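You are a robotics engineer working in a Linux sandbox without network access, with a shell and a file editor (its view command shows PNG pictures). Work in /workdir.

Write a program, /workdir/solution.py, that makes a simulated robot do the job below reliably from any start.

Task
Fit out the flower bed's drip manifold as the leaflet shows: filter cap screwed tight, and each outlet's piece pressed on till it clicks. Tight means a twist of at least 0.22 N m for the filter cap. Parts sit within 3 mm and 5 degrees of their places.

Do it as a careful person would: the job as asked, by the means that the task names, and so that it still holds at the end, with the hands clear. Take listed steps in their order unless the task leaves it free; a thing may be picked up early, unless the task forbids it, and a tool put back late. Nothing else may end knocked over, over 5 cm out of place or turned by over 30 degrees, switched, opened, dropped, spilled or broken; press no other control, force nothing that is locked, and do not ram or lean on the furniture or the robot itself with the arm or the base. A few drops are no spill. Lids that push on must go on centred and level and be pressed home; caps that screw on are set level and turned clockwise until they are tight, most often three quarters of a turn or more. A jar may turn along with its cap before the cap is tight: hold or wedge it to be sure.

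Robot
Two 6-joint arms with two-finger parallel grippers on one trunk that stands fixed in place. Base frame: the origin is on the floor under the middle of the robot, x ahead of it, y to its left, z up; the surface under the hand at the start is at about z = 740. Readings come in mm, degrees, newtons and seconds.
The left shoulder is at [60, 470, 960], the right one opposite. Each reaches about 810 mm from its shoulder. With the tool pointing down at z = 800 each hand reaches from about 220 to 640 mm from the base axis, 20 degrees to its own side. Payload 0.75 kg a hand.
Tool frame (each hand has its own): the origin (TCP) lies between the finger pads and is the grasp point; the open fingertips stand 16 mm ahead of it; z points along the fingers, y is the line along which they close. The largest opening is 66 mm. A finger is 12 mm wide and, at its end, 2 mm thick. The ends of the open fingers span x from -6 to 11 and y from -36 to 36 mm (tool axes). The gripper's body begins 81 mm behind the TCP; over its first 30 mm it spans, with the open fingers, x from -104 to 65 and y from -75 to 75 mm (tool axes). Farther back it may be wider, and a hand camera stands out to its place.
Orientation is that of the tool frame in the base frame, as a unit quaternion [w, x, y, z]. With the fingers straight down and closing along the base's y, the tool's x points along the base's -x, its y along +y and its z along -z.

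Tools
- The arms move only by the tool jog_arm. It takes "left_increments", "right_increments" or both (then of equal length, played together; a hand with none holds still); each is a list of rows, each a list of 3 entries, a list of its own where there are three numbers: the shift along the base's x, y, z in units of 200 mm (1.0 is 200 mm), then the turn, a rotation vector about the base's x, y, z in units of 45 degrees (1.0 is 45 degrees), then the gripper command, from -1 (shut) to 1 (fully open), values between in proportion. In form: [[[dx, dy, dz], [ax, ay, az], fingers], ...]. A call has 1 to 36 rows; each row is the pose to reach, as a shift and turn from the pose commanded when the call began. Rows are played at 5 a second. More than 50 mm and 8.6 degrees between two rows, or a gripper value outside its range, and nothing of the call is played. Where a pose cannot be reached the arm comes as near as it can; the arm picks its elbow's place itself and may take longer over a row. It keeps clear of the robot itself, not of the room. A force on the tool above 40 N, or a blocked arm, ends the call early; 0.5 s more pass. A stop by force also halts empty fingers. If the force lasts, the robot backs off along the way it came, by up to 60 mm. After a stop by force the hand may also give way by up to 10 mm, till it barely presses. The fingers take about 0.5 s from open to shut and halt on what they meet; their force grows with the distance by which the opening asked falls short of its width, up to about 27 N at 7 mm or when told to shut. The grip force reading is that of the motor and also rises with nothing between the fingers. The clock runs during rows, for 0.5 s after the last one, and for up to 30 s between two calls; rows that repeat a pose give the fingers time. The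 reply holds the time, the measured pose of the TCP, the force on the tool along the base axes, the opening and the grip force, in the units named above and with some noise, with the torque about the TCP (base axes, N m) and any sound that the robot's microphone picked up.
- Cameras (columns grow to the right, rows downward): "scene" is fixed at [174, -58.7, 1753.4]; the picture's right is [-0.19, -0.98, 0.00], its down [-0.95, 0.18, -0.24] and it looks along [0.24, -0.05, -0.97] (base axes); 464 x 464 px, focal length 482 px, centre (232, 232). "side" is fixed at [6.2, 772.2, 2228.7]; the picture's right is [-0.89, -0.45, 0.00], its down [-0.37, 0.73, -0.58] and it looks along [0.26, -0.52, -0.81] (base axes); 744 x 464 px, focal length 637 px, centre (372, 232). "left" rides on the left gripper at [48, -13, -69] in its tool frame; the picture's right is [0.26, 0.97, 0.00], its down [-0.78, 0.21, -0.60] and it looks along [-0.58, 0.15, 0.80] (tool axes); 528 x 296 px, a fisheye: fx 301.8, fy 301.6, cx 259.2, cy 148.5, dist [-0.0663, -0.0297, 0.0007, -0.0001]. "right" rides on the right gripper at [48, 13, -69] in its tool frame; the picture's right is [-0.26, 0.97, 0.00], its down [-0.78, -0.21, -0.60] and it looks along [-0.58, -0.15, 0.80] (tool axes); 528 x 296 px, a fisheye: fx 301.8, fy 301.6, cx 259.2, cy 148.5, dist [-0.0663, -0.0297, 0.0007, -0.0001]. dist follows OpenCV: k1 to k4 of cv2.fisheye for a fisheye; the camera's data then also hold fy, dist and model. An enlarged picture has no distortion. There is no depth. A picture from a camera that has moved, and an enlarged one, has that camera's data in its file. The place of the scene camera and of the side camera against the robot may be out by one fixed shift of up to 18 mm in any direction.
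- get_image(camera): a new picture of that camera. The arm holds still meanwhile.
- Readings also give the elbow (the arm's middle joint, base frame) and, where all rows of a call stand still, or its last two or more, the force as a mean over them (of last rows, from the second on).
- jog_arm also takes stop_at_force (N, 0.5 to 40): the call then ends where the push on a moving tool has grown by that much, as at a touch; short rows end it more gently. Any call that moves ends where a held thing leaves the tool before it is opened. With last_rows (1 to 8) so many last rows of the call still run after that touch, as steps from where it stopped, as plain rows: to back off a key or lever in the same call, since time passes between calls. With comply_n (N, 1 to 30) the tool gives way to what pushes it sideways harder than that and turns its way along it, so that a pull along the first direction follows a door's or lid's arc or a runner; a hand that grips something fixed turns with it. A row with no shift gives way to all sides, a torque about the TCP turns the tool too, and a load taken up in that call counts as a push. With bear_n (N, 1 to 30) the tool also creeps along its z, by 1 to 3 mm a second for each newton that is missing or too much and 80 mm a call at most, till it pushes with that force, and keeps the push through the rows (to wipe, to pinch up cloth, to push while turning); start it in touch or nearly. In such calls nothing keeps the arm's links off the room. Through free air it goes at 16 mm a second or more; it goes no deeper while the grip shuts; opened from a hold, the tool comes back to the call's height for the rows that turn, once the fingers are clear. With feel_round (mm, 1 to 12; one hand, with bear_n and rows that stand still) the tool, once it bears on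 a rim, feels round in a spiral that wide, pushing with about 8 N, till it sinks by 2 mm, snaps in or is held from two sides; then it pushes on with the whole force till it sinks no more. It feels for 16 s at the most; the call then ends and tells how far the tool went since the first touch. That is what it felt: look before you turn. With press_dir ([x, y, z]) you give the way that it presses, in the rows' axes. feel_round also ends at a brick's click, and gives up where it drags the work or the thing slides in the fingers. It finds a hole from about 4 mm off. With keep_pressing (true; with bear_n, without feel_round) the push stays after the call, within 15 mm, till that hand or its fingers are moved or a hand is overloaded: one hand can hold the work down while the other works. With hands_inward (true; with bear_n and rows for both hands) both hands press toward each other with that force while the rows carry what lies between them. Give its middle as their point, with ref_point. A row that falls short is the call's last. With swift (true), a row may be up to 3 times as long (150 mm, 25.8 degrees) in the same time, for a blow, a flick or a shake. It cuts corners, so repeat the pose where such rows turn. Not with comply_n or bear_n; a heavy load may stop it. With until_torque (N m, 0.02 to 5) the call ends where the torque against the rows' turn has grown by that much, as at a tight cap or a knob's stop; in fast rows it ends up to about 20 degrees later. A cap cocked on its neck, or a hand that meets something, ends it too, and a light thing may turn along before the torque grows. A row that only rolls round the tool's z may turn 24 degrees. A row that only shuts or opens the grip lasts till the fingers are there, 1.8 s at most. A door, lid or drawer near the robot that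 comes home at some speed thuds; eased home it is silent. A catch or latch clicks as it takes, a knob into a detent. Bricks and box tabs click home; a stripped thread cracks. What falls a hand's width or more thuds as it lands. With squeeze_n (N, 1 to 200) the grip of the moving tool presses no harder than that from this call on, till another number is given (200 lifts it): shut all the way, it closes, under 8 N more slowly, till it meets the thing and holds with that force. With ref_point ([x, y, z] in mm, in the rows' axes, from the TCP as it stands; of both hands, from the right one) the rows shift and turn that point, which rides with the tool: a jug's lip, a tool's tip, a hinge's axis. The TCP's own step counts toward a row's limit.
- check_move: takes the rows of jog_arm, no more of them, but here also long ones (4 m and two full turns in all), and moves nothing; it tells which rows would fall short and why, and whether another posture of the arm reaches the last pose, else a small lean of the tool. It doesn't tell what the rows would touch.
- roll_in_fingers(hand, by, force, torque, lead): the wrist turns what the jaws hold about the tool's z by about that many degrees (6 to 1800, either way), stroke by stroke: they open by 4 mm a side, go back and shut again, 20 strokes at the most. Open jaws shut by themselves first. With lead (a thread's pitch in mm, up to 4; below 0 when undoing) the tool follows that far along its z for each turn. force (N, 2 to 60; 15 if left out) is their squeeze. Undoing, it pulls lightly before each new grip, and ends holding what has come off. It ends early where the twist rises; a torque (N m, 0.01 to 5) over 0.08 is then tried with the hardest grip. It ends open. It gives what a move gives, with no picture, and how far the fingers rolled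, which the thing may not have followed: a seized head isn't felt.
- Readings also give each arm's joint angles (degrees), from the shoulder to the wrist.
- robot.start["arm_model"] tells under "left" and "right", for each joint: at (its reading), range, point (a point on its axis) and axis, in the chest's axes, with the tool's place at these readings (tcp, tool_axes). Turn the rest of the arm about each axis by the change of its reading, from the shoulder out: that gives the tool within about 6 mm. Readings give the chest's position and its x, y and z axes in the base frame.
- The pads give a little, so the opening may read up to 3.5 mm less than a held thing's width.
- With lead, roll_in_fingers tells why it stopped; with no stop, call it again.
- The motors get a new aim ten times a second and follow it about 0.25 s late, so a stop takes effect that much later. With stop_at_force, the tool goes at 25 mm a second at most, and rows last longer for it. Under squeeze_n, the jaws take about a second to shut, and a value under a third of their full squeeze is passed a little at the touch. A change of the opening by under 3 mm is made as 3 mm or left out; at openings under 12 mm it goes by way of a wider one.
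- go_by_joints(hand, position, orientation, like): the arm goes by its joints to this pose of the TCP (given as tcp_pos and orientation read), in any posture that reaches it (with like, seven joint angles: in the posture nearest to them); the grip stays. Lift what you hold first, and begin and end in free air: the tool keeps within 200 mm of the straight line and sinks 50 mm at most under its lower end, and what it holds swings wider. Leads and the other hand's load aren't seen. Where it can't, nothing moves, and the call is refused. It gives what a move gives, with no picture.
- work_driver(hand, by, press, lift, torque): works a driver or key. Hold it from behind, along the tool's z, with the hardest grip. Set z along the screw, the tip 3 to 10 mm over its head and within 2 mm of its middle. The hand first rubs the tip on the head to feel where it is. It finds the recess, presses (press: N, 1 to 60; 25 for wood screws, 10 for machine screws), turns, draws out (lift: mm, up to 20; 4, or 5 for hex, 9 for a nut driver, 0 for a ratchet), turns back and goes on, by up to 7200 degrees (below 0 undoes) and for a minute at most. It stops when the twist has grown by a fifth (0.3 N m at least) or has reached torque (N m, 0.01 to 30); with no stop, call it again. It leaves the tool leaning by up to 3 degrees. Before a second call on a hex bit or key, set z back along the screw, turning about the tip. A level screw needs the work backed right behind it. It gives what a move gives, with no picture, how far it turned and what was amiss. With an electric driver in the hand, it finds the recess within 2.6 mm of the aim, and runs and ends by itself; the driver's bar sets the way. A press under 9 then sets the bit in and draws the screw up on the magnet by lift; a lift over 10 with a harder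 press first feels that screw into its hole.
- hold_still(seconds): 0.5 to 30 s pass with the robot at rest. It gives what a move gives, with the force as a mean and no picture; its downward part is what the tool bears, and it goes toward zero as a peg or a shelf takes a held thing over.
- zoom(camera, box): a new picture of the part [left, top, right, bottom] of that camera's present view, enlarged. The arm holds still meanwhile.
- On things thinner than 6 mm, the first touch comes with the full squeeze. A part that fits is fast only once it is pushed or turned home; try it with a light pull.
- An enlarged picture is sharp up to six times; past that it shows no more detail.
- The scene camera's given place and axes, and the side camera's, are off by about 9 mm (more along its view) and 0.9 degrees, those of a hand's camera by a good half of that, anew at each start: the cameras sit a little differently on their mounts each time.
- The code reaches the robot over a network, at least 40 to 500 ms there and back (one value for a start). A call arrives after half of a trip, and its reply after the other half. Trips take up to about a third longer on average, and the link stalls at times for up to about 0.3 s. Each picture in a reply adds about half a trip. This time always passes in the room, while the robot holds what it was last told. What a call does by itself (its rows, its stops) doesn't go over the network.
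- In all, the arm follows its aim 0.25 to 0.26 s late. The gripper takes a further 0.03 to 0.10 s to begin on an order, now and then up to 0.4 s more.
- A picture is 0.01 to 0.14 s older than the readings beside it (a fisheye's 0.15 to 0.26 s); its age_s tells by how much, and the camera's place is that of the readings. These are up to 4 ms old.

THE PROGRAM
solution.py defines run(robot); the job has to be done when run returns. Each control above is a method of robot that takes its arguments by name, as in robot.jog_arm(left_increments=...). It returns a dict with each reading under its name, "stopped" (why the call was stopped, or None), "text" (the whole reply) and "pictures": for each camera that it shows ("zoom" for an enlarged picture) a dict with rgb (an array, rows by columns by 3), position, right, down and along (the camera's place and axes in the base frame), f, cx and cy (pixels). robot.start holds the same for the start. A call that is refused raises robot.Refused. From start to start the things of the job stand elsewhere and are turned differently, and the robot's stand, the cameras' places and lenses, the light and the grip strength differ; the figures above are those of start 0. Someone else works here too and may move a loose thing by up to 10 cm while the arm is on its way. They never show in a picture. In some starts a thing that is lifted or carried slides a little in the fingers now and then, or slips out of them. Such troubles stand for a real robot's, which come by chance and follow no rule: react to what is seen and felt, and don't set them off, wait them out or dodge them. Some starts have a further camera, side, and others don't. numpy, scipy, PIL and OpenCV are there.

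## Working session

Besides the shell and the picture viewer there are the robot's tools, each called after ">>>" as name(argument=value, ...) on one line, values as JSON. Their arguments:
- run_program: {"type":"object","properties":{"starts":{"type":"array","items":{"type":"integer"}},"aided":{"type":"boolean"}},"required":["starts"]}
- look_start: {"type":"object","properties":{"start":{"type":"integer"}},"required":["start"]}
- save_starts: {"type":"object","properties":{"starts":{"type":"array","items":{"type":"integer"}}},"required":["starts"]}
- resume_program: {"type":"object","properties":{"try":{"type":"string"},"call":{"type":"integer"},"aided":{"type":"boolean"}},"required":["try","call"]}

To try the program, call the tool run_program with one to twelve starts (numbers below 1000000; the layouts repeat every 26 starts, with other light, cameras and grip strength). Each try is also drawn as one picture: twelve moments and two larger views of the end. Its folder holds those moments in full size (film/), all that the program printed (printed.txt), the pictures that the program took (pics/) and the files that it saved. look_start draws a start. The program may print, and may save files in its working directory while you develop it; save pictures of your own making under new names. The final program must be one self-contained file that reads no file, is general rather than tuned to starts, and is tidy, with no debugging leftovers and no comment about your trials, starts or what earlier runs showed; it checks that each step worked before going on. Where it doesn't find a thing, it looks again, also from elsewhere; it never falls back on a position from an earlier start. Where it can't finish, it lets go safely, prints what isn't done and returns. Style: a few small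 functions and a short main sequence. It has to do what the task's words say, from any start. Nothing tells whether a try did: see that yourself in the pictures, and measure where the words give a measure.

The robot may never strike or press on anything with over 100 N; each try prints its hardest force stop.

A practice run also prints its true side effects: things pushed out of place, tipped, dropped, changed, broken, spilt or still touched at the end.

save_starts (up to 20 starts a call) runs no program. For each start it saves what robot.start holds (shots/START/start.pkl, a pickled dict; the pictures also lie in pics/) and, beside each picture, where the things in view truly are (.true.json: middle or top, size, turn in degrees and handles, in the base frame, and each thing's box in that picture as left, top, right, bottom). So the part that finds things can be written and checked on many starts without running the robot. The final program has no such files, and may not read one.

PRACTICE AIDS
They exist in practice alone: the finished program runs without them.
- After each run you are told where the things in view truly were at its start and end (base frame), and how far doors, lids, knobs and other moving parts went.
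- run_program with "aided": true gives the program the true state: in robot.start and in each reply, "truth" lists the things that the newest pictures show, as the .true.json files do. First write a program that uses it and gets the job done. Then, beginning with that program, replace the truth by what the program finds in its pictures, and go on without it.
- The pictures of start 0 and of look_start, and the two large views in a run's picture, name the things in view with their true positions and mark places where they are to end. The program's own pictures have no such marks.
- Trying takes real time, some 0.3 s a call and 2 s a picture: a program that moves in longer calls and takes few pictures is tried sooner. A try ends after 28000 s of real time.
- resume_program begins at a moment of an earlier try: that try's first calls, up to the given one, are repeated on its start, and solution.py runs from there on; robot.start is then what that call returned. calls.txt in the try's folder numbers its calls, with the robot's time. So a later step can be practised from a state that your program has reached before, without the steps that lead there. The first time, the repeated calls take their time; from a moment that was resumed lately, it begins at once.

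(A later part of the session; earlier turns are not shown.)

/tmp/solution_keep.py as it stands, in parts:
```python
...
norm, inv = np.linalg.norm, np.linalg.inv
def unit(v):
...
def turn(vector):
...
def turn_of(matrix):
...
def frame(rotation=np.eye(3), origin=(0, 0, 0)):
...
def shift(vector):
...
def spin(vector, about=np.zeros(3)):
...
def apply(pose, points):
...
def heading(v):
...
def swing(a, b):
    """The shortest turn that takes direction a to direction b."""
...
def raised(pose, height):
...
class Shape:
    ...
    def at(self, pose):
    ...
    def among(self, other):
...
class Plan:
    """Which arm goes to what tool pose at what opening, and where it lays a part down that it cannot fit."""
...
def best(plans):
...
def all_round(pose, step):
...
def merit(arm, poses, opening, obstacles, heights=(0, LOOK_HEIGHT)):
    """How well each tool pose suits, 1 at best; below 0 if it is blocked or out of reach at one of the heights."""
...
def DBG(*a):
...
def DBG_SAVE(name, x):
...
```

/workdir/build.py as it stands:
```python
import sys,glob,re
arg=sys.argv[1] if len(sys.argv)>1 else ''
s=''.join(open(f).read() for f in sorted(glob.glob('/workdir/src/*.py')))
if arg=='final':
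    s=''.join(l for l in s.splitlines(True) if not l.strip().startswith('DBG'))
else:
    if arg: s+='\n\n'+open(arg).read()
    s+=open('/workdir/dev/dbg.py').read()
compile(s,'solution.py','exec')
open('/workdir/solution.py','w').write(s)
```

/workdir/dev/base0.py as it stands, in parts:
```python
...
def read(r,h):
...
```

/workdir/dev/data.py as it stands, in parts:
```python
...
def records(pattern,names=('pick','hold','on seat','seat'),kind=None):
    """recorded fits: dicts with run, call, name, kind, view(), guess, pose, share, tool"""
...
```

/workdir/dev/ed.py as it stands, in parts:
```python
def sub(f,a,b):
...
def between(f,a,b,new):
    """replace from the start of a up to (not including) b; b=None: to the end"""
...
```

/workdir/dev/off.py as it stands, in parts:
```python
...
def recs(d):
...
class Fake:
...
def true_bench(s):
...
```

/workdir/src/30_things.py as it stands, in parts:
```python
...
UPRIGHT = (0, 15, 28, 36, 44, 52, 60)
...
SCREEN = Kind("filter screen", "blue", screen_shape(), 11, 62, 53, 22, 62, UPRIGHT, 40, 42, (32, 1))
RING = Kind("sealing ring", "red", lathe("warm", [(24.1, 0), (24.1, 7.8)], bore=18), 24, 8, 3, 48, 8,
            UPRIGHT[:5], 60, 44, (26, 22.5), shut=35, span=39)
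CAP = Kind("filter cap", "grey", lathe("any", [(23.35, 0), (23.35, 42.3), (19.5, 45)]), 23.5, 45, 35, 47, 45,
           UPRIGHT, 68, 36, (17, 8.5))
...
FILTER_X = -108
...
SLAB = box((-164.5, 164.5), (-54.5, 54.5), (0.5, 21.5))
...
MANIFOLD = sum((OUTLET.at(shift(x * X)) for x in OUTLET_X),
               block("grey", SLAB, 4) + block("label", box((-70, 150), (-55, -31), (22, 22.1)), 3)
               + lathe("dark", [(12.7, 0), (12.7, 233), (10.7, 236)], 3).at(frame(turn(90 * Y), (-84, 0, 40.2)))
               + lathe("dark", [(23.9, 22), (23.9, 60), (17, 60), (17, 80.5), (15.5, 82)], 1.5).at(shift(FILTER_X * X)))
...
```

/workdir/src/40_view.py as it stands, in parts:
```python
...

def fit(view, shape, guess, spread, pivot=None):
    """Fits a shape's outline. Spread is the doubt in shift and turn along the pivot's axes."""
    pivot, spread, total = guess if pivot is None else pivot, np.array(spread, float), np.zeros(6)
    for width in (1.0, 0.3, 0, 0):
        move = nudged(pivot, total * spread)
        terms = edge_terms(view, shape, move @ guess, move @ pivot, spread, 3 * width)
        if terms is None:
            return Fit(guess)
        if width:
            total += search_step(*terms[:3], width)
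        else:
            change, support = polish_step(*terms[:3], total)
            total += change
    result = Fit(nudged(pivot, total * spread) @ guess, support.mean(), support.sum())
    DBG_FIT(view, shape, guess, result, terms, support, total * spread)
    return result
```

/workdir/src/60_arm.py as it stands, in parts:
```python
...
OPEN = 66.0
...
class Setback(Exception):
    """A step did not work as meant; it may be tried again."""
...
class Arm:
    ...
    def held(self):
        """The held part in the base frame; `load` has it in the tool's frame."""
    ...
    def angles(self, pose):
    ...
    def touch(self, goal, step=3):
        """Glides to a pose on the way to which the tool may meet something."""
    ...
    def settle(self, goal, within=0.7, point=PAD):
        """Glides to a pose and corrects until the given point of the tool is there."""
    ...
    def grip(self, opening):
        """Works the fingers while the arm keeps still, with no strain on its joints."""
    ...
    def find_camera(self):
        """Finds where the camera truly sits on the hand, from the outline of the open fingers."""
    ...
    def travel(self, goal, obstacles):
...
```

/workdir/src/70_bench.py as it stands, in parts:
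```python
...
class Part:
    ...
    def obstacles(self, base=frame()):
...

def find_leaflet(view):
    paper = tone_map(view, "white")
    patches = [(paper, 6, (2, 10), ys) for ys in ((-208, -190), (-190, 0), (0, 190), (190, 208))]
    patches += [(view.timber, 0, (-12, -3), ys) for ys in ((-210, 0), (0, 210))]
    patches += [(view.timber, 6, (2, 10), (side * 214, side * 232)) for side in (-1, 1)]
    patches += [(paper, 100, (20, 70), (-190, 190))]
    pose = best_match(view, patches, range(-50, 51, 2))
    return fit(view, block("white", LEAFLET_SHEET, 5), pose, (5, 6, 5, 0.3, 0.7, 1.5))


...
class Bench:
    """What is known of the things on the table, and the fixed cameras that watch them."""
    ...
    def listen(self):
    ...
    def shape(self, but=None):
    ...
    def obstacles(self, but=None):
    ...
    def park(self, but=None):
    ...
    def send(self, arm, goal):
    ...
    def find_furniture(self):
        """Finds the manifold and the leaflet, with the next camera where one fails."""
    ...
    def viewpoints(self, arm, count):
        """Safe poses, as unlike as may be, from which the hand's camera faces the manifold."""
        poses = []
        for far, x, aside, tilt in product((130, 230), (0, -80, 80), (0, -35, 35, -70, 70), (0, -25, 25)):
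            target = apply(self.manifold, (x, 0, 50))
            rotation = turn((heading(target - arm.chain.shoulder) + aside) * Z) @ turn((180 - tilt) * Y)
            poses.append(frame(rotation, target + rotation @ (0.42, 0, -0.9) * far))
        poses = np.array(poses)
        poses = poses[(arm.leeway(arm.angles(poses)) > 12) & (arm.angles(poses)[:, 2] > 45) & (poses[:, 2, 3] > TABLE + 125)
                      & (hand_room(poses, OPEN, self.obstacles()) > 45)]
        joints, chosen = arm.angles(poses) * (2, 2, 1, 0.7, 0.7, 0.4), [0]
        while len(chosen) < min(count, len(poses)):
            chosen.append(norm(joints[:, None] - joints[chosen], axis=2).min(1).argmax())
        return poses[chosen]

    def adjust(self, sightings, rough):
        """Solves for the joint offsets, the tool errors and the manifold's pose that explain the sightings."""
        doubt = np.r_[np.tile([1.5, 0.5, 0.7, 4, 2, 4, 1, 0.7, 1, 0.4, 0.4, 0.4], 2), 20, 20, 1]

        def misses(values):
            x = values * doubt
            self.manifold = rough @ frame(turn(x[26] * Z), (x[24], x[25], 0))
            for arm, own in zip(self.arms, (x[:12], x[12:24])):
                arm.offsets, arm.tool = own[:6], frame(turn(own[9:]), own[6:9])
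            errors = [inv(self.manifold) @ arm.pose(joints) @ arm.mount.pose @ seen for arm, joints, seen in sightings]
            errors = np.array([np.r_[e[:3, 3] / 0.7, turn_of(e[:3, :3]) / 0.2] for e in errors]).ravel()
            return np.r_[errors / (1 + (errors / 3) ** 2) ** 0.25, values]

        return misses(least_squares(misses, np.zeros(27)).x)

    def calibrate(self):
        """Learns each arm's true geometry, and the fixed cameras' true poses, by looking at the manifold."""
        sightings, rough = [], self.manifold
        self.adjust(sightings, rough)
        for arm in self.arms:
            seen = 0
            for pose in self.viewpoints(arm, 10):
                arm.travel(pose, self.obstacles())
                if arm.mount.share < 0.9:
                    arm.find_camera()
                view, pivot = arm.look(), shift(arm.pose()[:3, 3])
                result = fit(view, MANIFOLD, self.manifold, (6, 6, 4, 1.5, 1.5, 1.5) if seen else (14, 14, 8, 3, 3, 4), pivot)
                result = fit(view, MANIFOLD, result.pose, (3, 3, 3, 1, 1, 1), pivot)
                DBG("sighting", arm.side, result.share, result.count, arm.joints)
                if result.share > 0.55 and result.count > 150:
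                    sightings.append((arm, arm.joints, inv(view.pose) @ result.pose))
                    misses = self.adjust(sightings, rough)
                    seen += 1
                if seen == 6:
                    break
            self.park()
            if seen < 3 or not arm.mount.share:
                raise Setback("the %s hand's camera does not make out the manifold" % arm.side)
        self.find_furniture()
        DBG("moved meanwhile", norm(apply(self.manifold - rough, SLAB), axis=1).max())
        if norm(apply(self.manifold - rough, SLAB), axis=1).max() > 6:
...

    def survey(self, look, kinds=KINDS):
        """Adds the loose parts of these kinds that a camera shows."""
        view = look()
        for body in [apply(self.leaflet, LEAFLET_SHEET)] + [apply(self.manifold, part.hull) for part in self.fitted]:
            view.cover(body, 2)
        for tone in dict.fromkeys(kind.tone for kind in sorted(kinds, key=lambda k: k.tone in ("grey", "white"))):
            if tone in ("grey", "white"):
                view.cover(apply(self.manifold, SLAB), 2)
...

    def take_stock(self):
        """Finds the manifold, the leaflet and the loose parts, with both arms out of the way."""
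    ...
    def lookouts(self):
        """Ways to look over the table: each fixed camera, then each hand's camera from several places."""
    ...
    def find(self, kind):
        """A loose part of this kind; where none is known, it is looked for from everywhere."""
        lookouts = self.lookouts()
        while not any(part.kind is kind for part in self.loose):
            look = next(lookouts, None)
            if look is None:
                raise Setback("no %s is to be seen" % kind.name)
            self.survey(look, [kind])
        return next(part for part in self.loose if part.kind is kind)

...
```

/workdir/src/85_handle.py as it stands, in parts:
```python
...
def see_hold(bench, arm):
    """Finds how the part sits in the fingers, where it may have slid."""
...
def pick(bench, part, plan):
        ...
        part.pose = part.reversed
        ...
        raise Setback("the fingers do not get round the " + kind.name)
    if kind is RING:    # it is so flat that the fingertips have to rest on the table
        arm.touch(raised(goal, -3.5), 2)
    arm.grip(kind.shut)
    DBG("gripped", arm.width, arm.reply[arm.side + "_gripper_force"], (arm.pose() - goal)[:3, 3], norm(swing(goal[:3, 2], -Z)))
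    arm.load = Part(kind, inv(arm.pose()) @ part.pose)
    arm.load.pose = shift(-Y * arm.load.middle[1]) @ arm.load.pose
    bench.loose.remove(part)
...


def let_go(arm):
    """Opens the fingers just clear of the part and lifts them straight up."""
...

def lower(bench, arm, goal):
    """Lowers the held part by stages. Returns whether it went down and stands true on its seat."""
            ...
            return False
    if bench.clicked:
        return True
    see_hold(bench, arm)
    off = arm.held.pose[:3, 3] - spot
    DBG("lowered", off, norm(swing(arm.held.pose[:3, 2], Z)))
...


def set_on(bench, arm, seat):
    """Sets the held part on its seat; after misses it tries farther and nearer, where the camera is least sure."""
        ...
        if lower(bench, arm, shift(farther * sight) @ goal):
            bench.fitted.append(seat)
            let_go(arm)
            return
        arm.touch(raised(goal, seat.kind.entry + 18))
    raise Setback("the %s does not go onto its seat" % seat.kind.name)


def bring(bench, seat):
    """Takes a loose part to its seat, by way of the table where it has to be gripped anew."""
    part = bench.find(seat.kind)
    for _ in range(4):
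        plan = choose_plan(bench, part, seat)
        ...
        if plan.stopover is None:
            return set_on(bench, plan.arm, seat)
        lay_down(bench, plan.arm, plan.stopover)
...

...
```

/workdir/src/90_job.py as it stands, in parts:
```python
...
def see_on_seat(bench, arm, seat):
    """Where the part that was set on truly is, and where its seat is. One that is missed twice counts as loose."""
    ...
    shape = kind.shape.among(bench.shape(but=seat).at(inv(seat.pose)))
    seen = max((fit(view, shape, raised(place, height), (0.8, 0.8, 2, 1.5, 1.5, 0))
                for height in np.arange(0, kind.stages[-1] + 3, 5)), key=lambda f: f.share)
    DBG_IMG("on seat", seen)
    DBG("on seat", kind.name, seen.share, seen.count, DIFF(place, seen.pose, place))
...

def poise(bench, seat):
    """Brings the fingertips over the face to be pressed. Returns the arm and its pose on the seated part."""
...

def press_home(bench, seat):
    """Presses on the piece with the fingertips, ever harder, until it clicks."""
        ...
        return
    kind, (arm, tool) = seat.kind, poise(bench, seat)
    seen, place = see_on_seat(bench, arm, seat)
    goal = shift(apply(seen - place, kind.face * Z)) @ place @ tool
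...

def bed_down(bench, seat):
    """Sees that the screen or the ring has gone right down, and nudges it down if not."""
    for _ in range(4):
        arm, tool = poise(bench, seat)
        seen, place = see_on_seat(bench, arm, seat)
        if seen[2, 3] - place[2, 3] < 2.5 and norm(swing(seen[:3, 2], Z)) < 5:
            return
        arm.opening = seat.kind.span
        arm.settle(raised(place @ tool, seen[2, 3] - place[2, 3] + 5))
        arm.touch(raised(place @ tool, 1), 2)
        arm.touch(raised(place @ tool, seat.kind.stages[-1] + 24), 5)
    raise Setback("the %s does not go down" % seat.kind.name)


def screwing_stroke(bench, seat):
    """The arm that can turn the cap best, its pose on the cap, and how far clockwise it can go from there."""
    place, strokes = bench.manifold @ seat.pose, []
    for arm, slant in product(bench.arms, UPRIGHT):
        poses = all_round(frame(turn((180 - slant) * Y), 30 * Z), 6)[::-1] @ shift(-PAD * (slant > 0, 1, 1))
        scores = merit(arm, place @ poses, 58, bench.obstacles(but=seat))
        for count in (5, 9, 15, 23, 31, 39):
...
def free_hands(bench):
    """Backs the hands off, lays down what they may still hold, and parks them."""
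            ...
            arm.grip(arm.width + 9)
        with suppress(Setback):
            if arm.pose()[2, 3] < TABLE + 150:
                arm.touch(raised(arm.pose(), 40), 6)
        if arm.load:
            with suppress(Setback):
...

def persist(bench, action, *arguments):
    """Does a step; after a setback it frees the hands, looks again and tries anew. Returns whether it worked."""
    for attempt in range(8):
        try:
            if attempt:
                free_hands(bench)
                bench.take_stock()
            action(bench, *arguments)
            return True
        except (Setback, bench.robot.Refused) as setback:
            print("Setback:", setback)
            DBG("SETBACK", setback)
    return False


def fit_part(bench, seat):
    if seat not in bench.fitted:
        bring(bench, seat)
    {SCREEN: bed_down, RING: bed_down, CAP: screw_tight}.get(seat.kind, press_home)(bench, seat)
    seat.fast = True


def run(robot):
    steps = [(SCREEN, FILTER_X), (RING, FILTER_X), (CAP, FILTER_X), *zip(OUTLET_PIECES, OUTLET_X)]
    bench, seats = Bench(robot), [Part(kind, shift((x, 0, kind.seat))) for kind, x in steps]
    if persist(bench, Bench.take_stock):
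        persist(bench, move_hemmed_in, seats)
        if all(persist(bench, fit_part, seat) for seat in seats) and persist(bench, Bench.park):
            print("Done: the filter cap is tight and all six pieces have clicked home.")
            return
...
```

```bash
cd /workdir && cat > /tmp/e.py <<'E'
exec(open('/workdir/dev/ed.py').read())
sub('40','''def fit(view, shape, guess, spread, pivot=None):''','''def best_fit(fits):
    return max(fits, key=lambda result: result.share)


def fit(view, shape, guess, spread, pivot=None):''')
sub('30','60, 44, (26, 22.5), shut=35, span=39)','60, 44, (26, 17), shut=35)')
sub('70','''def find_leaflet(view):''','''def fit_manifold(view, shape, guess, spread, pivot):
    """The outlets are all alike, so the fit is tried one outlet farther each way as well."""
    rough, fine = fit(view, shape, guess, spread, pivot).pose, np.minimum(np.divide(spread, 2), (3, 3, 3, 1, 1, 1))
    return best_fit(fit(view, shape, rough @ shift(step * X), fine, pivot) for step in (0, -36, 36))


def find_leaflet(view):''')
sub('70','product((130, 230), (0, -80, 80), (0, -35, 35, -70, 70), (0, -25, 25))','product((230, 140), (0, -70, 70), (0, -35, 35, -70, 70), (15, -10, 40))')
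sub('70','rotation @ (0.42, 0, -0.9) * far','rotation @ (0.17, 0, -0.98) * far')
between('70','    def adjust(self','    def survey(self','''    def adjust(self, sightings, rough):
        """Solves for the joint offsets, the tool errors and the manifold's pose. Returns the sightings that agree."""
        doubt = np.r_[np.tile([1.5, 0.5, 0.7, 4, 2, 4, 1, 0.7, 1, 0.4, 0.4, 0.4], 2), 20, 20, 1]

        def errors(values):
            x = values * doubt
            self.manifold = rough @ frame(turn(x[26] * Z), (x[24], x[25], 0))
            for arm, own in zip(self.arms, (x[:12], x[12:24])):
                arm.offsets, arm.tool = own[:6], frame(turn(own[9:]), own[6:9])
            gaps = [inv(self.manifold) @ arm.pose(joints) @ arm.mount.pose @ seen for arm, joints, seen in sightings]
            return np.array([np.r_[gap[:3, 3] / 0.7, turn_of(gap[:3, :3]) / 0.25] for gap in gaps])

        def misses(values):
            error = errors(values).ravel()
            return np.r_[error / (1 + (error / 3) ** 2) ** 0.25, values]

        left = errors(least_squares(misses, np.zeros(27)).x)
        DBG("adjust", [round(norm(e), 1) for e in left])
        return [sighting for sighting, error in zip(sightings, left) if norm(error) < 7]

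    def take_sightings(self, arm, sightings, rough):
        """Looks at the manifold from several poses of this arm, until six sightings agree."""
        agreed = 0
        for pose in self.viewpoints(arm, 10):
            arm.travel(pose, self.obstacles())
            if arm.mount.share < 0.9:
                arm.find_camera()
            view, spread = arm.look(), (8, 8, 6, 2, 2, 2) if agreed > 1 else (14, 14, 9, 3, 3, 4)
            result = fit_manifold(view, self.shape(), self.manifold, spread, shift(arm.pose()[:3, 3]))
            DBG("sighting", arm.side, result.share, result.count, arm.joints)
            if result.share > 0.55 and result.count > 150:
                sightings.append((arm, arm.joints, inv(view.pose) @ result.pose))
                agreed = sum(sighting[0] is arm for sighting in self.adjust(sightings, rough))
            if agreed == 6:
                break
        self.park()
        if agreed < 4 or not arm.mount.share:
            raise Setback("the %s hand's camera does not make out the manifold" % arm.side)

    def calibrate(self):
        """Learns each arm's true geometry, and the fixed cameras' true poses, by looking at the manifold."""
        sightings, rough = [], self.manifold
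        self.adjust(sightings, rough)
        for arm in self.arms:
            arm.opening = OPEN
            self.take_sightings(arm, sightings, rough)
        self.find_furniture()
        if norm(apply(self.manifold - rough, SLAB), axis=1).max() > 6:
            raise Setback("the manifold has been moved")
        self.adjust(self.adjust(sightings, rough), rough)
        DBG("calibrated", self.manifold[:3, 3], heading(self.manifold[:3, 0]), [a.offsets for a in self.arms], [a.tool[:3, 3] for a in self.arms])
        DBG_SAVE("sightings", [(a.side, q, a.mount.pose @ s) for a, q, s in sightings])
        for camera, whole in self.cameras.items():
            view = self.look(camera, self.manifold[:3, 3] + 30 * Z, 210)
            result = fit_manifold(view, self.shape(), self.manifold, (9, 9, 14, 0.6, 0.6, 0.7), whole.pose)
            DBG("camera", camera, result.share)
            if result.share > 0.5:
                whole.pose = self.manifold @ inv(result.pose) @ whole.pose
        self.calibrated = True

''')
sub('70','''        lookouts = self.lookouts()
        while not any(part.kind is kind for part in self.loose):
            look = next(lookouts, None)
            if look is None:
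                raise Setback("no %s is to be seen" % kind.name)
            self.survey(look, [kind])
''','''        lookouts = self.lookouts()
        while not any(part.kind is kind for part in self.loose):
            look = next(lookouts, None)
            if look is None:
                return None
            self.survey(look, [kind])
''')
sub('85','''def lower(bench, arm, goal):''','''def ease_over_rim(bench, arm, goal):
    """A ring that catches on the neck's rim tips up on that side; it is eased that way until it is past."""
    rim = (goal @ arm.load.pose)[2, 3] + 21
    for _ in range(4):
        see_hold(bench, arm)
        lean = arm.held.pose[:3, 2] * (1, 1, 0)
        DBG("rim", arm.held.pose[2, 3] - rim, 57 * norm(lean))
        if arm.held.pose[2, 3] + 18 * norm(lean) < rim:
            return True
        goal = shift(-1.5 * unit(lean) * (norm(lean) > 0.06) - Z) @ goal
        arm.touch(raised(goal, RING.stages[-1]))
    return False


def lower(bench, arm, goal):''')
sub('85','''    if bench.clicked:
        return True
    see_hold(bench, arm)
''','''    if kind is RING:
        return ease_over_rim(bench, arm, goal)
    if bench.clicked:
        return True
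    see_hold(bench, arm)
''')
sub('85','''def bring(bench, seat):
    """Takes a loose part to its seat, by way of the table where it has to be gripped anew."""
    part = bench.find(seat.kind)
''','''def bring(bench, part, seat):
    """Takes a loose part to its seat, by way of the table where it has to be gripped anew."""
''')
sub('90','''    seen = max((fit(view, shape, raised(place, height), (0.8, 0.8, 2, 1.5, 1.5, 0))
                for height in np.arange(0, kind.stages[-1] + 3, 5)), key=lambda f: f.share)
''','''    seen = best_fit(fit(view, shape, raised(place, height), (0.8, 0.8, 2, 1.5, 1.5, 0))
                    for height in np.arange(0, kind.stages[-1] + 4, 5))
    if kind is RING and (seen.share < 0.5 or seen.pose[2, 3] > place[2, 3] + 2.5):
        cocked = all_round(raised(place, 13) @ spin(20 * X), 45)
        seen = best_fit([seen] + [fit(view, shape, pose, (1.2, 1.2, 2, 7, 7, 0)) for pose in cocked])
''')
between('90','def poise','def press_home','''def poise(bench, seat, point):
    """Brings the fingertips over a point of the seat's frame. Returns the arm and, in that frame, its pose there."""
    kind, place, plans = seat.kind, bench.manifold @ seat.pose, []
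    for arm, slant in product(bench.arms, UPRIGHT):
        poses = all_round(place @ frame(turn((180 - slant) * Y), point), 5) @ shift((-9 if slant else -4.5, 0, -16))
        scores = merit(arm, poses, kind.span, bench.obstacles(but=seat), (-30, 40))
        plans.append(Plan(scores.max() * (1 - slant / 120) * (0.5 if arm.parked else 1), arm, poses[scores.argmax()]))
    plan = best(plans)
    if plan.merit <= 0:
        raise Setback("no arm can press on the " + kind.name)
    DBG("poise", plan.arm.side, plan.merit, norm(swing(plan.pose[:3, 2], -Z)))
    plan.arm.opening = 48
    bench.send(plan.arm, raised(plan.pose, 25))
    return plan.arm, inv(place) @ plan.pose


''')
sub('90','''    kind, (arm, tool) = seat.kind, poise(bench, seat)
''','''    kind, (arm, tool) = seat.kind, poise(bench, seat, seat.kind.face * Z)
''')
between('90','def bed_down','def screwing_stroke','''def bed_down(bench, seat):
    """Sees that the screen or the ring has gone right down; if not, nudges its high side down and outward."""
    kind, point = seat.kind, (108 - seat.kind.seat) * Z
    for _ in range(5):
        arm, tool = poise(bench, seat, point)
        seen, place = see_on_seat(bench, arm, seat)
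        if seen[2, 3] - place[2, 3] < 2.5 and norm(swing(seen[:3, 2], Z)) < 5:
            return
        outward = unit(seen[2, :3] * (1, 1, 0)) * (kind is RING)
        aimed, point = point, apply(inv(place) @ seen, 21 * outward + kind.face * Z)
        if norm((point - aimed)[:2]) < 6:
            goal = place @ shift(point - aimed) @ tool
            arm.grip(0)
            arm.settle(raised(goal, 3))
            arm.touch(shift(seen[:3, :3] @ outward * 4 - 10 * Z) @ goal, 2)
            arm.touch(raised(goal, 25), 5)
    raise Setback("the %s does not go down" % kind.name)


''')
between('90','def persist','def run(','''def persist(bench, action, *arguments):
    """Does a step; after a setback it frees the hands, looks again and tries anew. Returns whether it worked."""
    for attempt in range(9):
        try:
            if attempt:
                free_hands(bench)
                bench.calibrated &= attempt != 5
                bench.take_stock()
            action(bench, *arguments)
            return True
        except (Setback, bench.robot.Refused) as setback:
            print("Setback:", setback)
            DBG("SETBACK", setback)
    return False


def fit_part(bench, seat):
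    if seat not in bench.fitted:
        part = bench.find(seat.kind)
        bench.listen()
        if part:
            bring(bench, part, seat)
        seat.missed = int(part is None)     # one that is nowhere on the table may have slipped onto its seat
        bench.fitted.append(seat)
    {SCREEN: bed_down, RING: bed_down, CAP: screw_tight}.get(seat.kind, press_home)(bench, seat)
    seat.fast = True


''')
sub('85','''            bench.fitted.append(seat)
            let_go(arm)
            return
''','''            with suppress(Setback):
                let_go(arm)
            return
''')
E
python3 /tmp/e.py && python3 build.py
cat > /tmp/a.py <<'E'
exec(open('/workdir/dev/data.py').read())
np.set_printoptions(precision=1,suppress=True,linewidth=200)
for r in records('023_start[158]',names=('on seat',),kind=[RING])[::5]:
    v=r['view']();place=r['guess'].copy();place[2,3]=800+(place[2,3]-800+2.5)%5-2.5
    seat=shift((FILTER_X,0,60));shape=RING.shape.among((MANIFOLD+SCREEN.shape.at(shift((FILTER_X,0,40)))).at(inv(seat)))
    f=best_fit(fit(v,shape,p,(1.2,1.2,2,7,7,0)) for p in all_round(raised(place,13)@spin(20*X),45))
    print(r['run'],r['call'],round(r['share'],2),round(f.share,2),(f.pose-place)[:3,3],round(norm(swing(f.pose[:3,2],Z)),1),[(t['centre'][2]-804,t['tilt']) for t in r['truth'] if 'ring' in t['name']])
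for s in range(26):
    b=true_bench(s);print(s,[len(b.viewpoints(a,99)) for a in b.arms],end='; ')
E
python3 /tmp/a.py
```

```text
023_start1 167 0.57 0.77 [-0.1  0.1 14.3] 25.1 [(14.0, 25)]
023_start1 230 0.68 0.97 [-0.7 -0.9 12.4] 16.4 [(13.0, 19)]
023_start1 289 0.69 0.87 [-0.5 -0.3 13.1] 19.5 [(13.0, 19)]
023_start1 344 0.69 0.9 [-0.7 -0.9 13. ] 24.3 [(13.0, 19)]
023_start1 414 0.68 0.97 [-0.6 -0.4 13.1] 18.1 [(13.0, 19)]
023_start1 467 0.72 0.83 [-0.9 -0.6 12.2] 17.3 [(13.0, 16)]
023_start5 197 0.71 0.87 [-0.6 -0.6 13.4] 19.8 [(14.0, 20)]
023_start5 252 0.75 0.98 [-0.2 -1.6 12.5] 22.0 [(13.0, 17)]
023_start5 317 0.78 0.83 [-1.  -1.1 10.9] 14.1 [(11.0, 14)]
023_start8 226 0.34 0.83 [ 0.3 -0.1 13. ] 19.0 [(13.0, 21)]
0 [19, 48]; 1 [31, 15]; 2 [76, 17]; 3 [58, 35]; 4 [25, 21]; 5 [44, 15]; 6 [32, 18]; 7 [18, 71]; 8 [19, 81]; 9 [22, 30]; 10 [46, 23]; 11 [29, 30]; 12 [37, 51]; 13 [67, 5]; 14 [30, 44]; 15 [21, 38]; 16 [29, 36]; 17 [30, 20]; 18 [46, 13]; 19 [25, 30]; 20 [22, 59]; 21 [12, 51]; 22 [34, 31]; 23 [38, 15]; 24 [38, 38]; 25 [14, 26]; 
```

```bash
cd /workdir && cat > /tmp/e.py <<'E'
exec(open('/workdir/dev/ed.py').read())
sub('70','(15, -10, 40))','(15, -10, 35, 50))')
sub('70','''            if look is None:
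                return None
''','''            if look is None:
                raise Setback("no %s is to be seen" % kind.name)
''')
sub('85','''def bring(bench, part, seat):
    """Takes a loose part to its seat, by way of the table where it has to be gripped anew."""
''','''def fetch(bench, seat):
    """Picks up a part for the seat, laying it down on the way if it has to be gripped anew. Returns the arm."""
    part = bench.find(seat.kind)
''')
sub('85','return set_on(bench, plan.arm, seat)','return plan.arm')
sub('85','''            with suppress(Setback):
                let_go(arm)
            return
''','''            seat.missed = 0
            return let_go(arm)
''')
between('90','def fit_part','def run(','''def fit_part(bench, seat):
    if seat not in bench.fitted:
        arm, seat.missed = fetch(bench, seat), 1
        bench.listen()
        try:
            set_on(bench, arm, seat)
        finally:    # after a setback too, for the part may have slipped onto its seat
            bench.fitted.append(seat)
    {SCREEN: bed_down, RING: bed_down, CAP: screw_tight}.get(seat.kind, press_home)(bench, seat)
    seat.fast = True


''')
sub('85','''        bench.listen()
''','')
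E
python3 /tmp/e.py && python3 build.py && cat > /tmp/a.py <<'E'
exec(open('/workdir/dev/data.py').read())
for s in (13,21,18,25):
    b=true_bench(s);print(s,[len(b.viewpoints(a,99)) for a in b.arms],end='; ')
E
python3 /tmp/a.py; grep -n "def set_on" -A14 src/85_handle.py
```

```text
13 [84, 9]; 21 [17, 64]; 18 [61, 23]; 25 [22, 37]; 159:def set_on(bench, arm, seat):
160-    """Sets the held part on its seat; after misses it tries farther and nearer, where the camera is least sure."""
161-    for farther in (0, 0, 0, 2, -2):
162-        goal = line_up(bench, arm, seat)
163-        sight = unit((goal @ (arm.load.pose - arm.mount.pose))[:3, 3] * (1, 1, 0))
164-        if lower(bench, arm, shift(farther * sight) @ goal):
165-            seat.missed = 0
166-            return let_go(arm)
167-        arm.touch(raised(goal, seat.kind.entry + 18))
168-    raise Setback("the %s does not go onto its seat" % seat.kind.name)
169-
170-
171-def fetch(bench, seat):
172-    """Picks up a part for the seat, laying it down on the way if it has to be gripped anew. Returns the arm."""
173-    part = bench.find(seat.kind)
```

>>> run_program(starts=[1,8,9,10,11,12,13,14], aided=true)

```text
start 1: the program ran to its end; ended at 1140 s after 479 calls; force stops 0; side effects: none; picture: runs/026_start1/film.png
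truly, at the start (base frame, mm): drip manifold middle [519.0, 42.0, 781.0], turned -62.0 degrees; filter screen middle [560.0, 257.0, 771.0], turned -57.0 degrees; sealing ring middle [464.0, 260.0, 744.0], turned -85.0 degrees; filter cap middle [464.0, 350.0, 762.0], turned 119.0 degrees; dripper middle [449.0, -383.0, 751.0], turned 114.0 degrees; sprayer middle [344.0, -264.0, 750.0], turned 168.0 degrees; dripper middle [490.0, -233.0, 751.0], turned 79.0 degrees; bubbler middle [334.0, -13.0, 752.0], turned -22.0 degrees; dripper middle [403.0, -241.0, 751.0], turned -20.0 degrees; stopper middle [625.0, -211.0, 749.0], turned 79.0 degrees
truly, at the end (base frame, mm): drip manifold middle [519.0, 42.0, 781.0], turned -63.0 degrees; filter screen middle [470.0, 137.0, 811.0], turned 132.0 degrees; sealing ring middle [469.0, 137.0, 804.0], turned -92.0 degrees; filter cap middle [470.0, 138.0, 830.0], turned -38.0 degrees; dripper middle [496.0, 86.0, 815.0], turned -105.0 degrees; sprayer middle [513.0, 54.0, 824.0], turned -109.0 degrees; dripper middle [529.0, 22.0, 815.0], turned -96.0 degrees; bubbler middle [546.0, -10.0, 817.0], turned -128.0 degrees; dripper middle [563.0, -42.0, 815.0], turned -106.0 degrees; stopper middle [579.0, -74.0, 809.0], turned 118.0 degrees
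The filter cap stopped at a twist of 0.67 N m.
Done: the filter cap is tight and all six pieces have clicked home.

start 8: the program ran to its end; ended at 1186 s after 538 calls; force stops 0; side effects: none; picture: runs/026_start8/film.png
truly, at the start (base frame, mm): drip manifold middle [363.0, -140.0, 781.0], turned 137.0 degrees; filter screen middle [506.0, 97.0, 771.0], turned -24.0 degrees; sealing ring middle [420.0, 206.0, 744.0], turned 173.0 degrees; filter cap middle [637.0, 233.0, 762.0], turned 167.0 degrees; dripper middle [625.0, -356.0, 751.0], turned 116.0 degrees; sprayer middle [575.0, -99.0, 750.0], turned 100.0 degrees; dripper middle [552.0, -494.0, 751.0], turned 64.0 degrees; bubbler middle [381.0, -423.0, 752.0], turned 173.0 degrees; dripper middle [623.0, -274.0, 751.0], turned -35.0 degrees; stopper middle [630.0, -127.0, 749.0], turned 127.0 degrees
truly, at the end (base frame, mm): drip manifold middle [364.0, -140.0, 781.0], turned 137.0 degrees; filter screen middle [442.0, -213.0, 811.0], turned -155.0 degrees; sealing ring middle [443.0, -214.0, 804.0], turned -4.0 degrees; filter cap middle [443.0, -213.0, 830.0], turned 94.0 degrees; dripper middle [400.0, -174.0, 815.0], turned 146.0 degrees; sprayer middle [374.0, -150.0, 824.0], turned 146.0 degrees; dripper middle [348.0, -125.0, 815.0], turned 158.0 degrees; bubbler middle [321.0, -101.0, 817.0], turned 150.0 degrees; dripper middle [295.0, -76.0, 815.0], turned 178.0 degrees; stopper middle [268.0, -51.0, 809.0], turned 72.0 degrees
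The filter cap stopped at a twist of 0.83 N m.
Done: the filter cap is tight and all six pieces have clicked home.

start 9: the program ran to its end; ended at 1016 s after 478 calls; force stops 0; side effects: none; picture: runs/026_start9/film.png
truly, at the start (base frame, mm): drip manifold middle [501.0, -17.0, 781.0], turned -88.0 degrees; filter screen middle [368.0, 120.0, 771.0], turned 25.0 degrees; sealing ring middle [362.0, 66.0, 744.0], turned -1.0 degrees; filter cap middle [426.0, 266.0, 762.0], turned -166.0 degrees; dripper middle [329.0, -41.0, 751.0], turned 89.0 degrees; sprayer middle [509.0, -407.0, 750.0], turned -33.0 degrees; dripper middle [525.0, -244.0, 751.0], turned 157.0 degrees; bubbler middle [334.0, -97.0, 752.0], turned -86.0 degrees; dripper middle [411.0, -218.0, 751.0], turned 42.0 degrees; stopper middle [381.0, -377.0, 749.0], turned -129.0 degrees
truly, at the end (base frame, mm): drip manifold middle [501.0, -17.0, 781.0], turned -88.0 degrees; filter screen middle [498.0, 91.0, 811.0], turned -77.0 degrees; sealing ring middle [498.0, 92.0, 804.0], turned -64.0 degrees; filter cap middle [497.0, 91.0, 830.0], turned 52.0 degrees; dripper middle [499.0, 33.0, 815.0], turned -167.0 degrees; sprayer middle [501.0, -3.0, 824.0], turned 174.0 degrees; dripper middle [502.0, -39.0, 815.0], turned -180.0 degrees; bubbler middle [503.0, -75.0, 817.0], turned -88.0 degrees; dripper middle [505.0, -111.0, 815.0], turned -107.0 degrees; stopper middle [506.0, -147.0, 809.0], turned 23.0 degrees
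The filter cap stopped at a twist of 0.88 N m.
Setback: the red dripper is not where it was
Done: the filter cap is tight and all six pieces have clicked home.

start 10: the program ran to its end; ended at 1060 s after 496 calls; force stops 0; side effects: none; picture: runs/026_start10/film.png
truly, at the start (base frame, mm): drip manifold middle [462.0, 49.0, 781.0], turned -158.0 degrees; filter screen middle [548.0, 359.0, 771.0], turned -28.0 degrees; sealing ring middle [616.0, 324.0, 744.0], turned 10.0 degrees; filter cap middle [465.0, 284.0, 762.0], turned -176.0 degrees; dripper middle [520.0, -299.0, 751.0], turned -18.0 degrees; sprayer middle [612.0, -159.0, 750.0], turned -30.0 degrees; dripper middle [398.0, -134.0, 751.0], turned -135.0 degrees; bubbler middle [548.0, -110.0, 752.0], turned 27.0 degrees; dripper middle [373.0, -326.0, 751.0], turned -110.0 degrees; stopper middle [498.0, -129.0, 749.0], turned 138.0 degrees
truly, at the end (base frame, mm): drip manifold middle [462.0, 50.0, 781.0], turned -158.0 degrees; filter screen middle [562.0, 89.0, 811.0], turned 51.0 degrees; sealing ring middle [562.0, 90.0, 804.0], turned -22.0 degrees; filter cap middle [562.0, 90.0, 830.0], turned 31.0 degrees; dripper middle [375.0, 15.0, 815.0], turned -166.0 degrees; sprayer middle [475.0, 55.0, 824.0], turned -103.0 degrees; dripper middle [441.0, 42.0, 815.0], turned -108.0 degrees; bubbler middle [408.0, 28.0, 817.0], turned -156.0 degrees; dripper middle [508.0, 68.0, 815.0], turned -101.0 degrees; stopper middle [341.0, 2.0, 809.0], turned -16.0 degrees
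The filter cap stopped at a twist of 0.57 N m.
Setback: the stopper is not where it was
Done: the filter cap is tight and all six pieces have clicked home.

start 11: the program ran to its end; ended at 1309 s after 538 calls; force stops 0; side effects: none; picture: runs/026_start11/film.png
truly, at the start (base frame, mm): drip manifold middle [490.0, 0.0, 781.0], turned -90.0 degrees; filter screen middle [539.0, 198.0, 771.0], turned -7.0 degrees; sealing ring middle [278.0, 15.0, 744.0], turned -111.0 degrees; filter cap middle [489.0, 304.0, 762.0], turned 137.0 degrees; dripper middle [641.0, -289.0, 751.0], turned 36.0 degrees; sprayer middle [285.0, -331.0, 750.0], turned 32.0 degrees; dripper middle [380.0, 105.0, 751.0], turned -103.0 degrees; bubbler middle [566.0, -304.0, 752.0], turned 14.0 degrees; dripper middle [315.0, -270.0, 751.0], turned 57.0 degrees; stopper middle [361.0, -97.0, 749.0], turned 131.0 degrees
truly, at the end (base frame, mm): drip manifold middle [490.0, 0.0, 781.0], turned -90.0 degrees; filter screen middle [491.0, 107.0, 811.0], turned -19.0 degrees; sealing ring middle [489.0, 108.0, 804.0], turned 1.0 degrees; filter cap middle [490.0, 108.0, 830.0], turned -115.0 degrees; dripper middle [490.0, 50.0, 815.0], turned -159.0 degrees; sprayer middle [490.0, 14.0, 824.0], turned 174.0 degrees; dripper middle [490.0, -22.0, 815.0], turned -179.0 degrees; bubbler middle [490.0, -58.0, 817.0], turned -82.0 degrees; dripper middle [490.0, -94.0, 815.0], turned -107.0 degrees; stopper middle [490.0, -130.0, 809.0], turned 80.0 degrees
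The filter cap stopped at a twist of 0.63 N m.
Done: the filter cap is tight and all six pieces have clicked home.

start 12: the program ran to its end; ended at 974 s after 394 calls; force stops 1, the hardest at 40 N; side effects: none; picture: runs/026_start12/film.png
truly, at the start (base frame, mm): drip manifold middle [404.0, -27.0, 781.0], turned 137.0 degrees; filter screen middle [437.0, 331.0, 771.0], turned -157.0 degrees; sealing ring middle [473.0, 270.0, 744.0], turned -73.0 degrees; filter cap middle [667.0, 170.0, 762.0], turned 82.0 degrees; dripper middle [473.0, -222.0, 751.0], turned 169.0 degrees; sprayer middle [406.0, -408.0, 750.0], turned -80.0 degrees; dripper middle [639.0, -94.0, 751.0], turned 126.0 degrees; bubbler middle [709.0, -401.0, 752.0], turned 20.0 degrees; dripper middle [516.0, -444.0, 751.0], turned 6.0 degrees; stopper middle [307.0, -257.0, 749.0], turned -167.0 degrees
truly, at the end (base frame, mm): drip manifold middle [403.0, -27.0, 781.0], turned 137.0 degrees; filter screen middle [483.0, -101.0, 811.0], turned -118.0 degrees; sealing ring middle [481.0, -100.0, 804.0], turned -53.0 degrees; filter cap middle [493.0, 45.0, 762.0], turned 45.0 degrees; dripper middle [473.0, -222.0, 751.0], turned 169.0 degrees; sprayer middle [406.0, -408.0, 750.0], turned -80.0 degrees; dripper middle [639.0, -94.0, 751.0], turned 126.0 degrees; bubbler middle [709.0, -401.0, 752.0], turned 20.0 degrees; dripper middle [516.0, -444.0, 751.0], turned 6.0 degrees; stopper middle [307.0, -257.0, 749.0], turned -167.0 degrees
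Setback: the left arm stopped in row 5 (left hand): the force on the tool passed its limit at 40 N (the readings are from after the stop); the commanded pose is now the measured one
Setback: the fingers have no good hold on the filter cap
Setback: the fingers have no good hold on the filter cap
Setback: the fingers have no good hold on the filter cap
Setback: the fingers have no good hold on the filter cap
Setback: the fingers have no good hold on the filter cap
Setback: the fingers have no good hold on the filter cap
Setback: the fingers have no good hold on the filter cap
Setback: the fingers have no good hold on the filter cap
Not done: filter cap, red dripper, sprayer, green dripper, bubbler, red dripper, stopper

start 13: the program ran to its end; ended at 1173 s after 529 calls; force stops 0; side effects: none; picture: runs/026_start13/film.png
truly, at the start (base frame, mm): drip manifold middle [502.0, 212.0, 781.0], turned -86.0 degrees; filter screen middle [569.0, 580.0, 771.0], turned 157.0 degrees; sealing ring middle [380.0, 194.0, 744.0], turned -167.0 degrees; filter cap middle [390.0, 583.0, 762.0], turned 42.0 degrees; dripper middle [545.0, -104.0, 751.0], turned -17.0 degrees; sprayer middle [379.0, -229.0, 750.0], turned -167.0 degrees; dripper middle [617.0, 64.0, 751.0], turned -50.0 degrees; bubbler middle [416.0, -36.0, 752.0], turned -78.0 degrees; dripper middle [564.0, 10.0, 751.0], turned 1.0 degrees; stopper middle [569.0, -188.0, 749.0], turned 106.0 degrees
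truly, at the end (base frame, mm): drip manifold middle [503.0, 212.0, 781.0], turned -86.0 degrees; filter screen middle [496.0, 319.0, 811.0], turned 140.0 degrees; sealing ring middle [496.0, 319.0, 804.0], turned 66.0 degrees; filter cap middle [495.0, 319.0, 830.0], turned -74.0 degrees; dripper middle [499.0, 262.0, 815.0], turned -111.0 degrees; sprayer middle [502.0, 226.0, 824.0], turned -158.0 degrees; dripper middle [504.0, 190.0, 815.0], turned -132.0 degrees; bubbler middle [507.0, 154.0, 817.0], turned -144.0 degrees; dripper middle [510.0, 118.0, 815.0], turned -166.0 degrees; stopper middle [512.0, 82.0, 809.0], turned 90.0 degrees
The filter cap stopped at a twist of 0.74 N m.
Done: the filter cap is tight and all six pieces have clicked home.

start 14: the program ran to its end; ended at 1140 s after 493 calls; force stops 0; side effects: none; picture: runs/026_start14/film.png
truly, at the start (base frame, mm): drip manifold middle [435.0, -28.0, 781.0], turned -5.0 degrees; filter screen middle [349.0, 148.0, 771.0], turned -123.0 degrees; sealing ring middle [570.0, 309.0, 744.0], turned -55.0 degrees; filter cap middle [485.0, 156.0, 762.0], turned -37.0 degrees; dripper middle [509.0, -452.0, 751.0], turned 80.0 degrees; sprayer middle [381.0, -209.0, 750.0], turned -7.0 degrees; dripper middle [513.0, -139.0, 751.0], turned -38.0 degrees; bubbler middle [517.0, -384.0, 752.0], turned 112.0 degrees; dripper middle [467.0, -335.0, 751.0], turned 71.0 degrees; stopper middle [518.0, -267.0, 749.0], turned -78.0 degrees; manifold leaflet middle [730.0, -107.0, 873.0], turned -90.0 degrees
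truly, at the end (base frame, mm): drip manifold middle [435.0, -29.0, 781.0], turned -5.0 degrees; filter screen middle [328.0, -20.0, 811.0], turned -122.0 degrees; sealing ring middle [328.0, -21.0, 804.0], turned -130.0 degrees; filter cap middle [327.0, -20.0, 830.0], turned -68.0 degrees; dripper middle [529.0, -37.0, 815.0], turned -80.0 degrees; sprayer middle [421.0, -28.0, 824.0], turned -88.0 degrees; dripper middle [457.0, -31.0, 815.0], turned -87.0 degrees; bubbler middle [493.0, -34.0, 817.0], turned -80.0 degrees; dripper middle [385.0, -25.0, 815.0], turned -69.0 degrees; stopper middle [565.0, -39.0, 809.0], turned 47.0 degrees
The filter cap stopped at a twist of 0.93 N m.
Done: the filter cap is tight and all six pieces have clicked home.
```

```bash
cd /workdir; R=runs/026_start12; grep -B9 -A32 -m1 SETBACK $R/log.txt | grep -v -E "recognise|gap" | cut -c1-150; cat > /tmp/a.py <<'E'
exec(open('/workdir/dev/data.py').read())
np.set_printoptions(precision=1,suppress=True,linewidth=200)
b=Bench(Fake(12));A={a.side:a for a in b.arms}
R=[(c,x) for n,c,x in recs('/workdir/runs/026_start12') if n=='note']
i=[k for k,(c,x) in enumerate(R) if x[7]][0]
for c,x in R[i-5:i+3]: print(c,x[0],x[3][:3,3],A[x[0]].chain.angles(x[3]),x[4])
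E
python3 /tmp/a.py
```

```text
#144 381s    mv l 8 [480.8 -95.4 872.3] err [-0.4  0.5 -0.6] miss [ 0. -0. -0. -0. -0.  0.] pull [-0.  1.  1.  1. -1. -1.] bias [-0.01 -0.21 -0.08 -0.
#144 381s lower filter cap [-0.52  0.68 -0.65] w 45.30
#145 383s    mv l 1 [480.8 -95.4 872.3] err [-0.3  0.2  0.3] miss [-0.    0.   -0.    0.   -0.08 -0.  ] pull [ 0. -0. -0. -0. -1.  0.] bias [-0.01 -0.
#146 385s    mv l 3 [480.8 -95.4 863.8] err [0.5 1.5 3.1] miss [ 0.  0. -0. -0.  0.  0.] pull [-1.  1.  1.  1. -1. -1.] bias [-0.01 -0.21 -0.08 -0.1  
#146 385s lower filter cap [0.7  1.21 3.13] w 45.30
#147 387s    mv l 2 [480.1 -96.6 862.4] err [1.3 0.2 4.7] miss [ 0.  0.  0.  0. -0. -0.] pull [ 1.  1. -1. -1.  1.  1.] bias [-0.01 -0.21 -0.08 -0.1  
#147 387s lower filter cap [ 0.6  -1.15  3.3 ] w 45.30
#148 389s TEXT left ['stopped in row 5 (left hand): the force on the tool passed its limit at 40 N (the readings are from after the stop); the command
#148 389s    mv l 2 [480.1 -94.1 862.4] err [ 1.7 -0.1  2. ] miss [ 0.  0.  0. -0.  0.  0.] pull [-1. -1.  1.  1. -1. -1.] bias [-0.01 -0.21 -0.08 -0.
#148 389s SETBACK the left arm stopped in row 5 (left hand): the force on the tool passed its limit at 40 N (the readings are from after the stop); th
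#149 390s regain left False
#150 393s    mv l 7 [481.8 -94.3 904.4] err [-0.8  0.4 -1.7] miss [-0.  0. -0. -0.  0. -0.] pull [ 0. -1. -1. -1.  1.  1.] bias [-0.01 -0.21 -0.08 -0.
#152 393s furniture scene 0.51 [405.62 -26.86 739.93] 137.23 0.78 [ 752.32 -142.44  734.4 ] 1.94
#153 402s    mv l 20 [494.9  51.1 812.2] err [ 2.3 -0.5  4.1] miss [ 0.05  0.24  0.38  0.32 -0.07 -0.43] pull [ 1.  1. -1.  1. -1. -1.] bias [-0.01 -0
#154 405s    mv l 10 [494.9  51.1 787.2] err [1.4 0.  1. ] miss [ 0.  0.  0.  0.  0. -0.] pull [ 0.  1. -1.  1. -1. -1.] bias [ 0.01 -0.15  0.02 -0.02
#157 411s    mv l 8 [496.6  51.2 823.3] err [ 0.9 -0.5 -0.1] miss [-0. -0.  0.  0.  0. -0.] pull [ 0. -1. -1. -1.  1.  1.] bias [ 0.01 -0.15  0.02 -0.
#159 420s    mv l 33 [ 207.5  642.8 1022.6] err [-1.8 -0.7  0.7] miss [-0.14  0.48 -0.23  0.42 -0.06 -0.24] pull [-1. -1.  1. -1.  1.  1.] bias [ 0.01
#161 420s furniture scene 0.62 [405.55 -26.75 739.92] 137.23 0.78 [ 752.32 -142.44  734.39] 1.95
#172 442s    mv r 38 [ 484.8 -100.1  891. ] err [ 2.  -1.2  2.6] miss [ 0.2   0.05  0.39  0.07 -0.25  0.27] pull [ 1.  1. -1. -1.  1. -1.] bias [-0.16
#173 442s seat 0.70 305.04 [ 0.1  0.3  1.3 -0.3 -0.3 -0. ]
#174 442s on seat filter cap 0.39 89.73 [-0.8 -0.6 -1.4  2.9  2.2  0. ]
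#174 442s stroke right 228 0.00 -1.40
#175 446s    mv r 8 [485.  -99.8 850.3] err [1.2 2.  1.4] miss [-0.03 -0.1   0.46 -0.12  0.11  0.04] pull [ 1.  1.  1.  1. -1.  1.] bias [-0.11  0.01 
#176 448s    mv r 1 [485.  -99.8 850.3] err [-0.5  0.5 -1. ] miss [-0.   -0.    0.06 -0.1  -0.02  0.  ] pull [-0. -0.  1. -1.  1.  0.] bias [-0.12 -0.
#178 451s SETBACK the fingers have no good hold on the filter cap
#181 457s    mv r 7 [487.7 -98.4 894.3] err [ 1.2  1.  -3.8] miss [ 0. -0.  0. -0. -0.  0.] pull [ 0. -1. -1.  0.  1. -0.] bias [-0.12 -0.01  0.25  0.
#183 469s    mv r 38 [ 209.2 -641.3 1022.1] err [ 1.   1.2 -1.3] miss [-0.24 -0.12 -0.17 -0.16  0.08 -0.5 ] pull [-1. -1.  1.  1. -1.  1.] bias [-0.12
#185 469s furniture scene 0.62 [405.55 -26.75 739.92] 137.23 0.78 [ 752.32 -142.45  734.38] 1.95
143 left [476.7 -94.6 888.1] [ 51.3  52.4  49.4  13.2  36.6 -21. ] [-4.2, 4.9, -3.9]
144 left [476.6 -94.6 865.8] [ 51.3  54.   50.7  14.5  33.9 -22.4] [0.5, -1.9, -1.0]
145 left [476.7 -94.9 866.7] [ 51.4  53.9  50.7  14.1  33.7 -22.1] [11.6, -14.1, 0.2]
146 left [477.4 -93.7 861. ] [ 51.2  54.   52.   15.3  32.  -23.3] [-1.3, 3.3, -0.1]
147 left [477.5 -96.2 861.2] [ 51.4  54.6  50.5  14.6  33.  -22.4] [7.6, -7.3, 1.1]
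148 left [477.9 -94.1 858.5] [ 51.1  54.4  51.7  15.9  32.  -23.8] [-4.4, 3.3, -3.6]
149 left [477.9 -94.  859.2] [ 51.1  54.4  51.5  15.6  32.4 -23.4] [-10.3, 12.6, -4.1]
150 left [477.5 -93.7 896.8] [ 51.1  51.6  49.5  13.8  36.9 -21. ] [-5.1, 5.6, -3.0]
```

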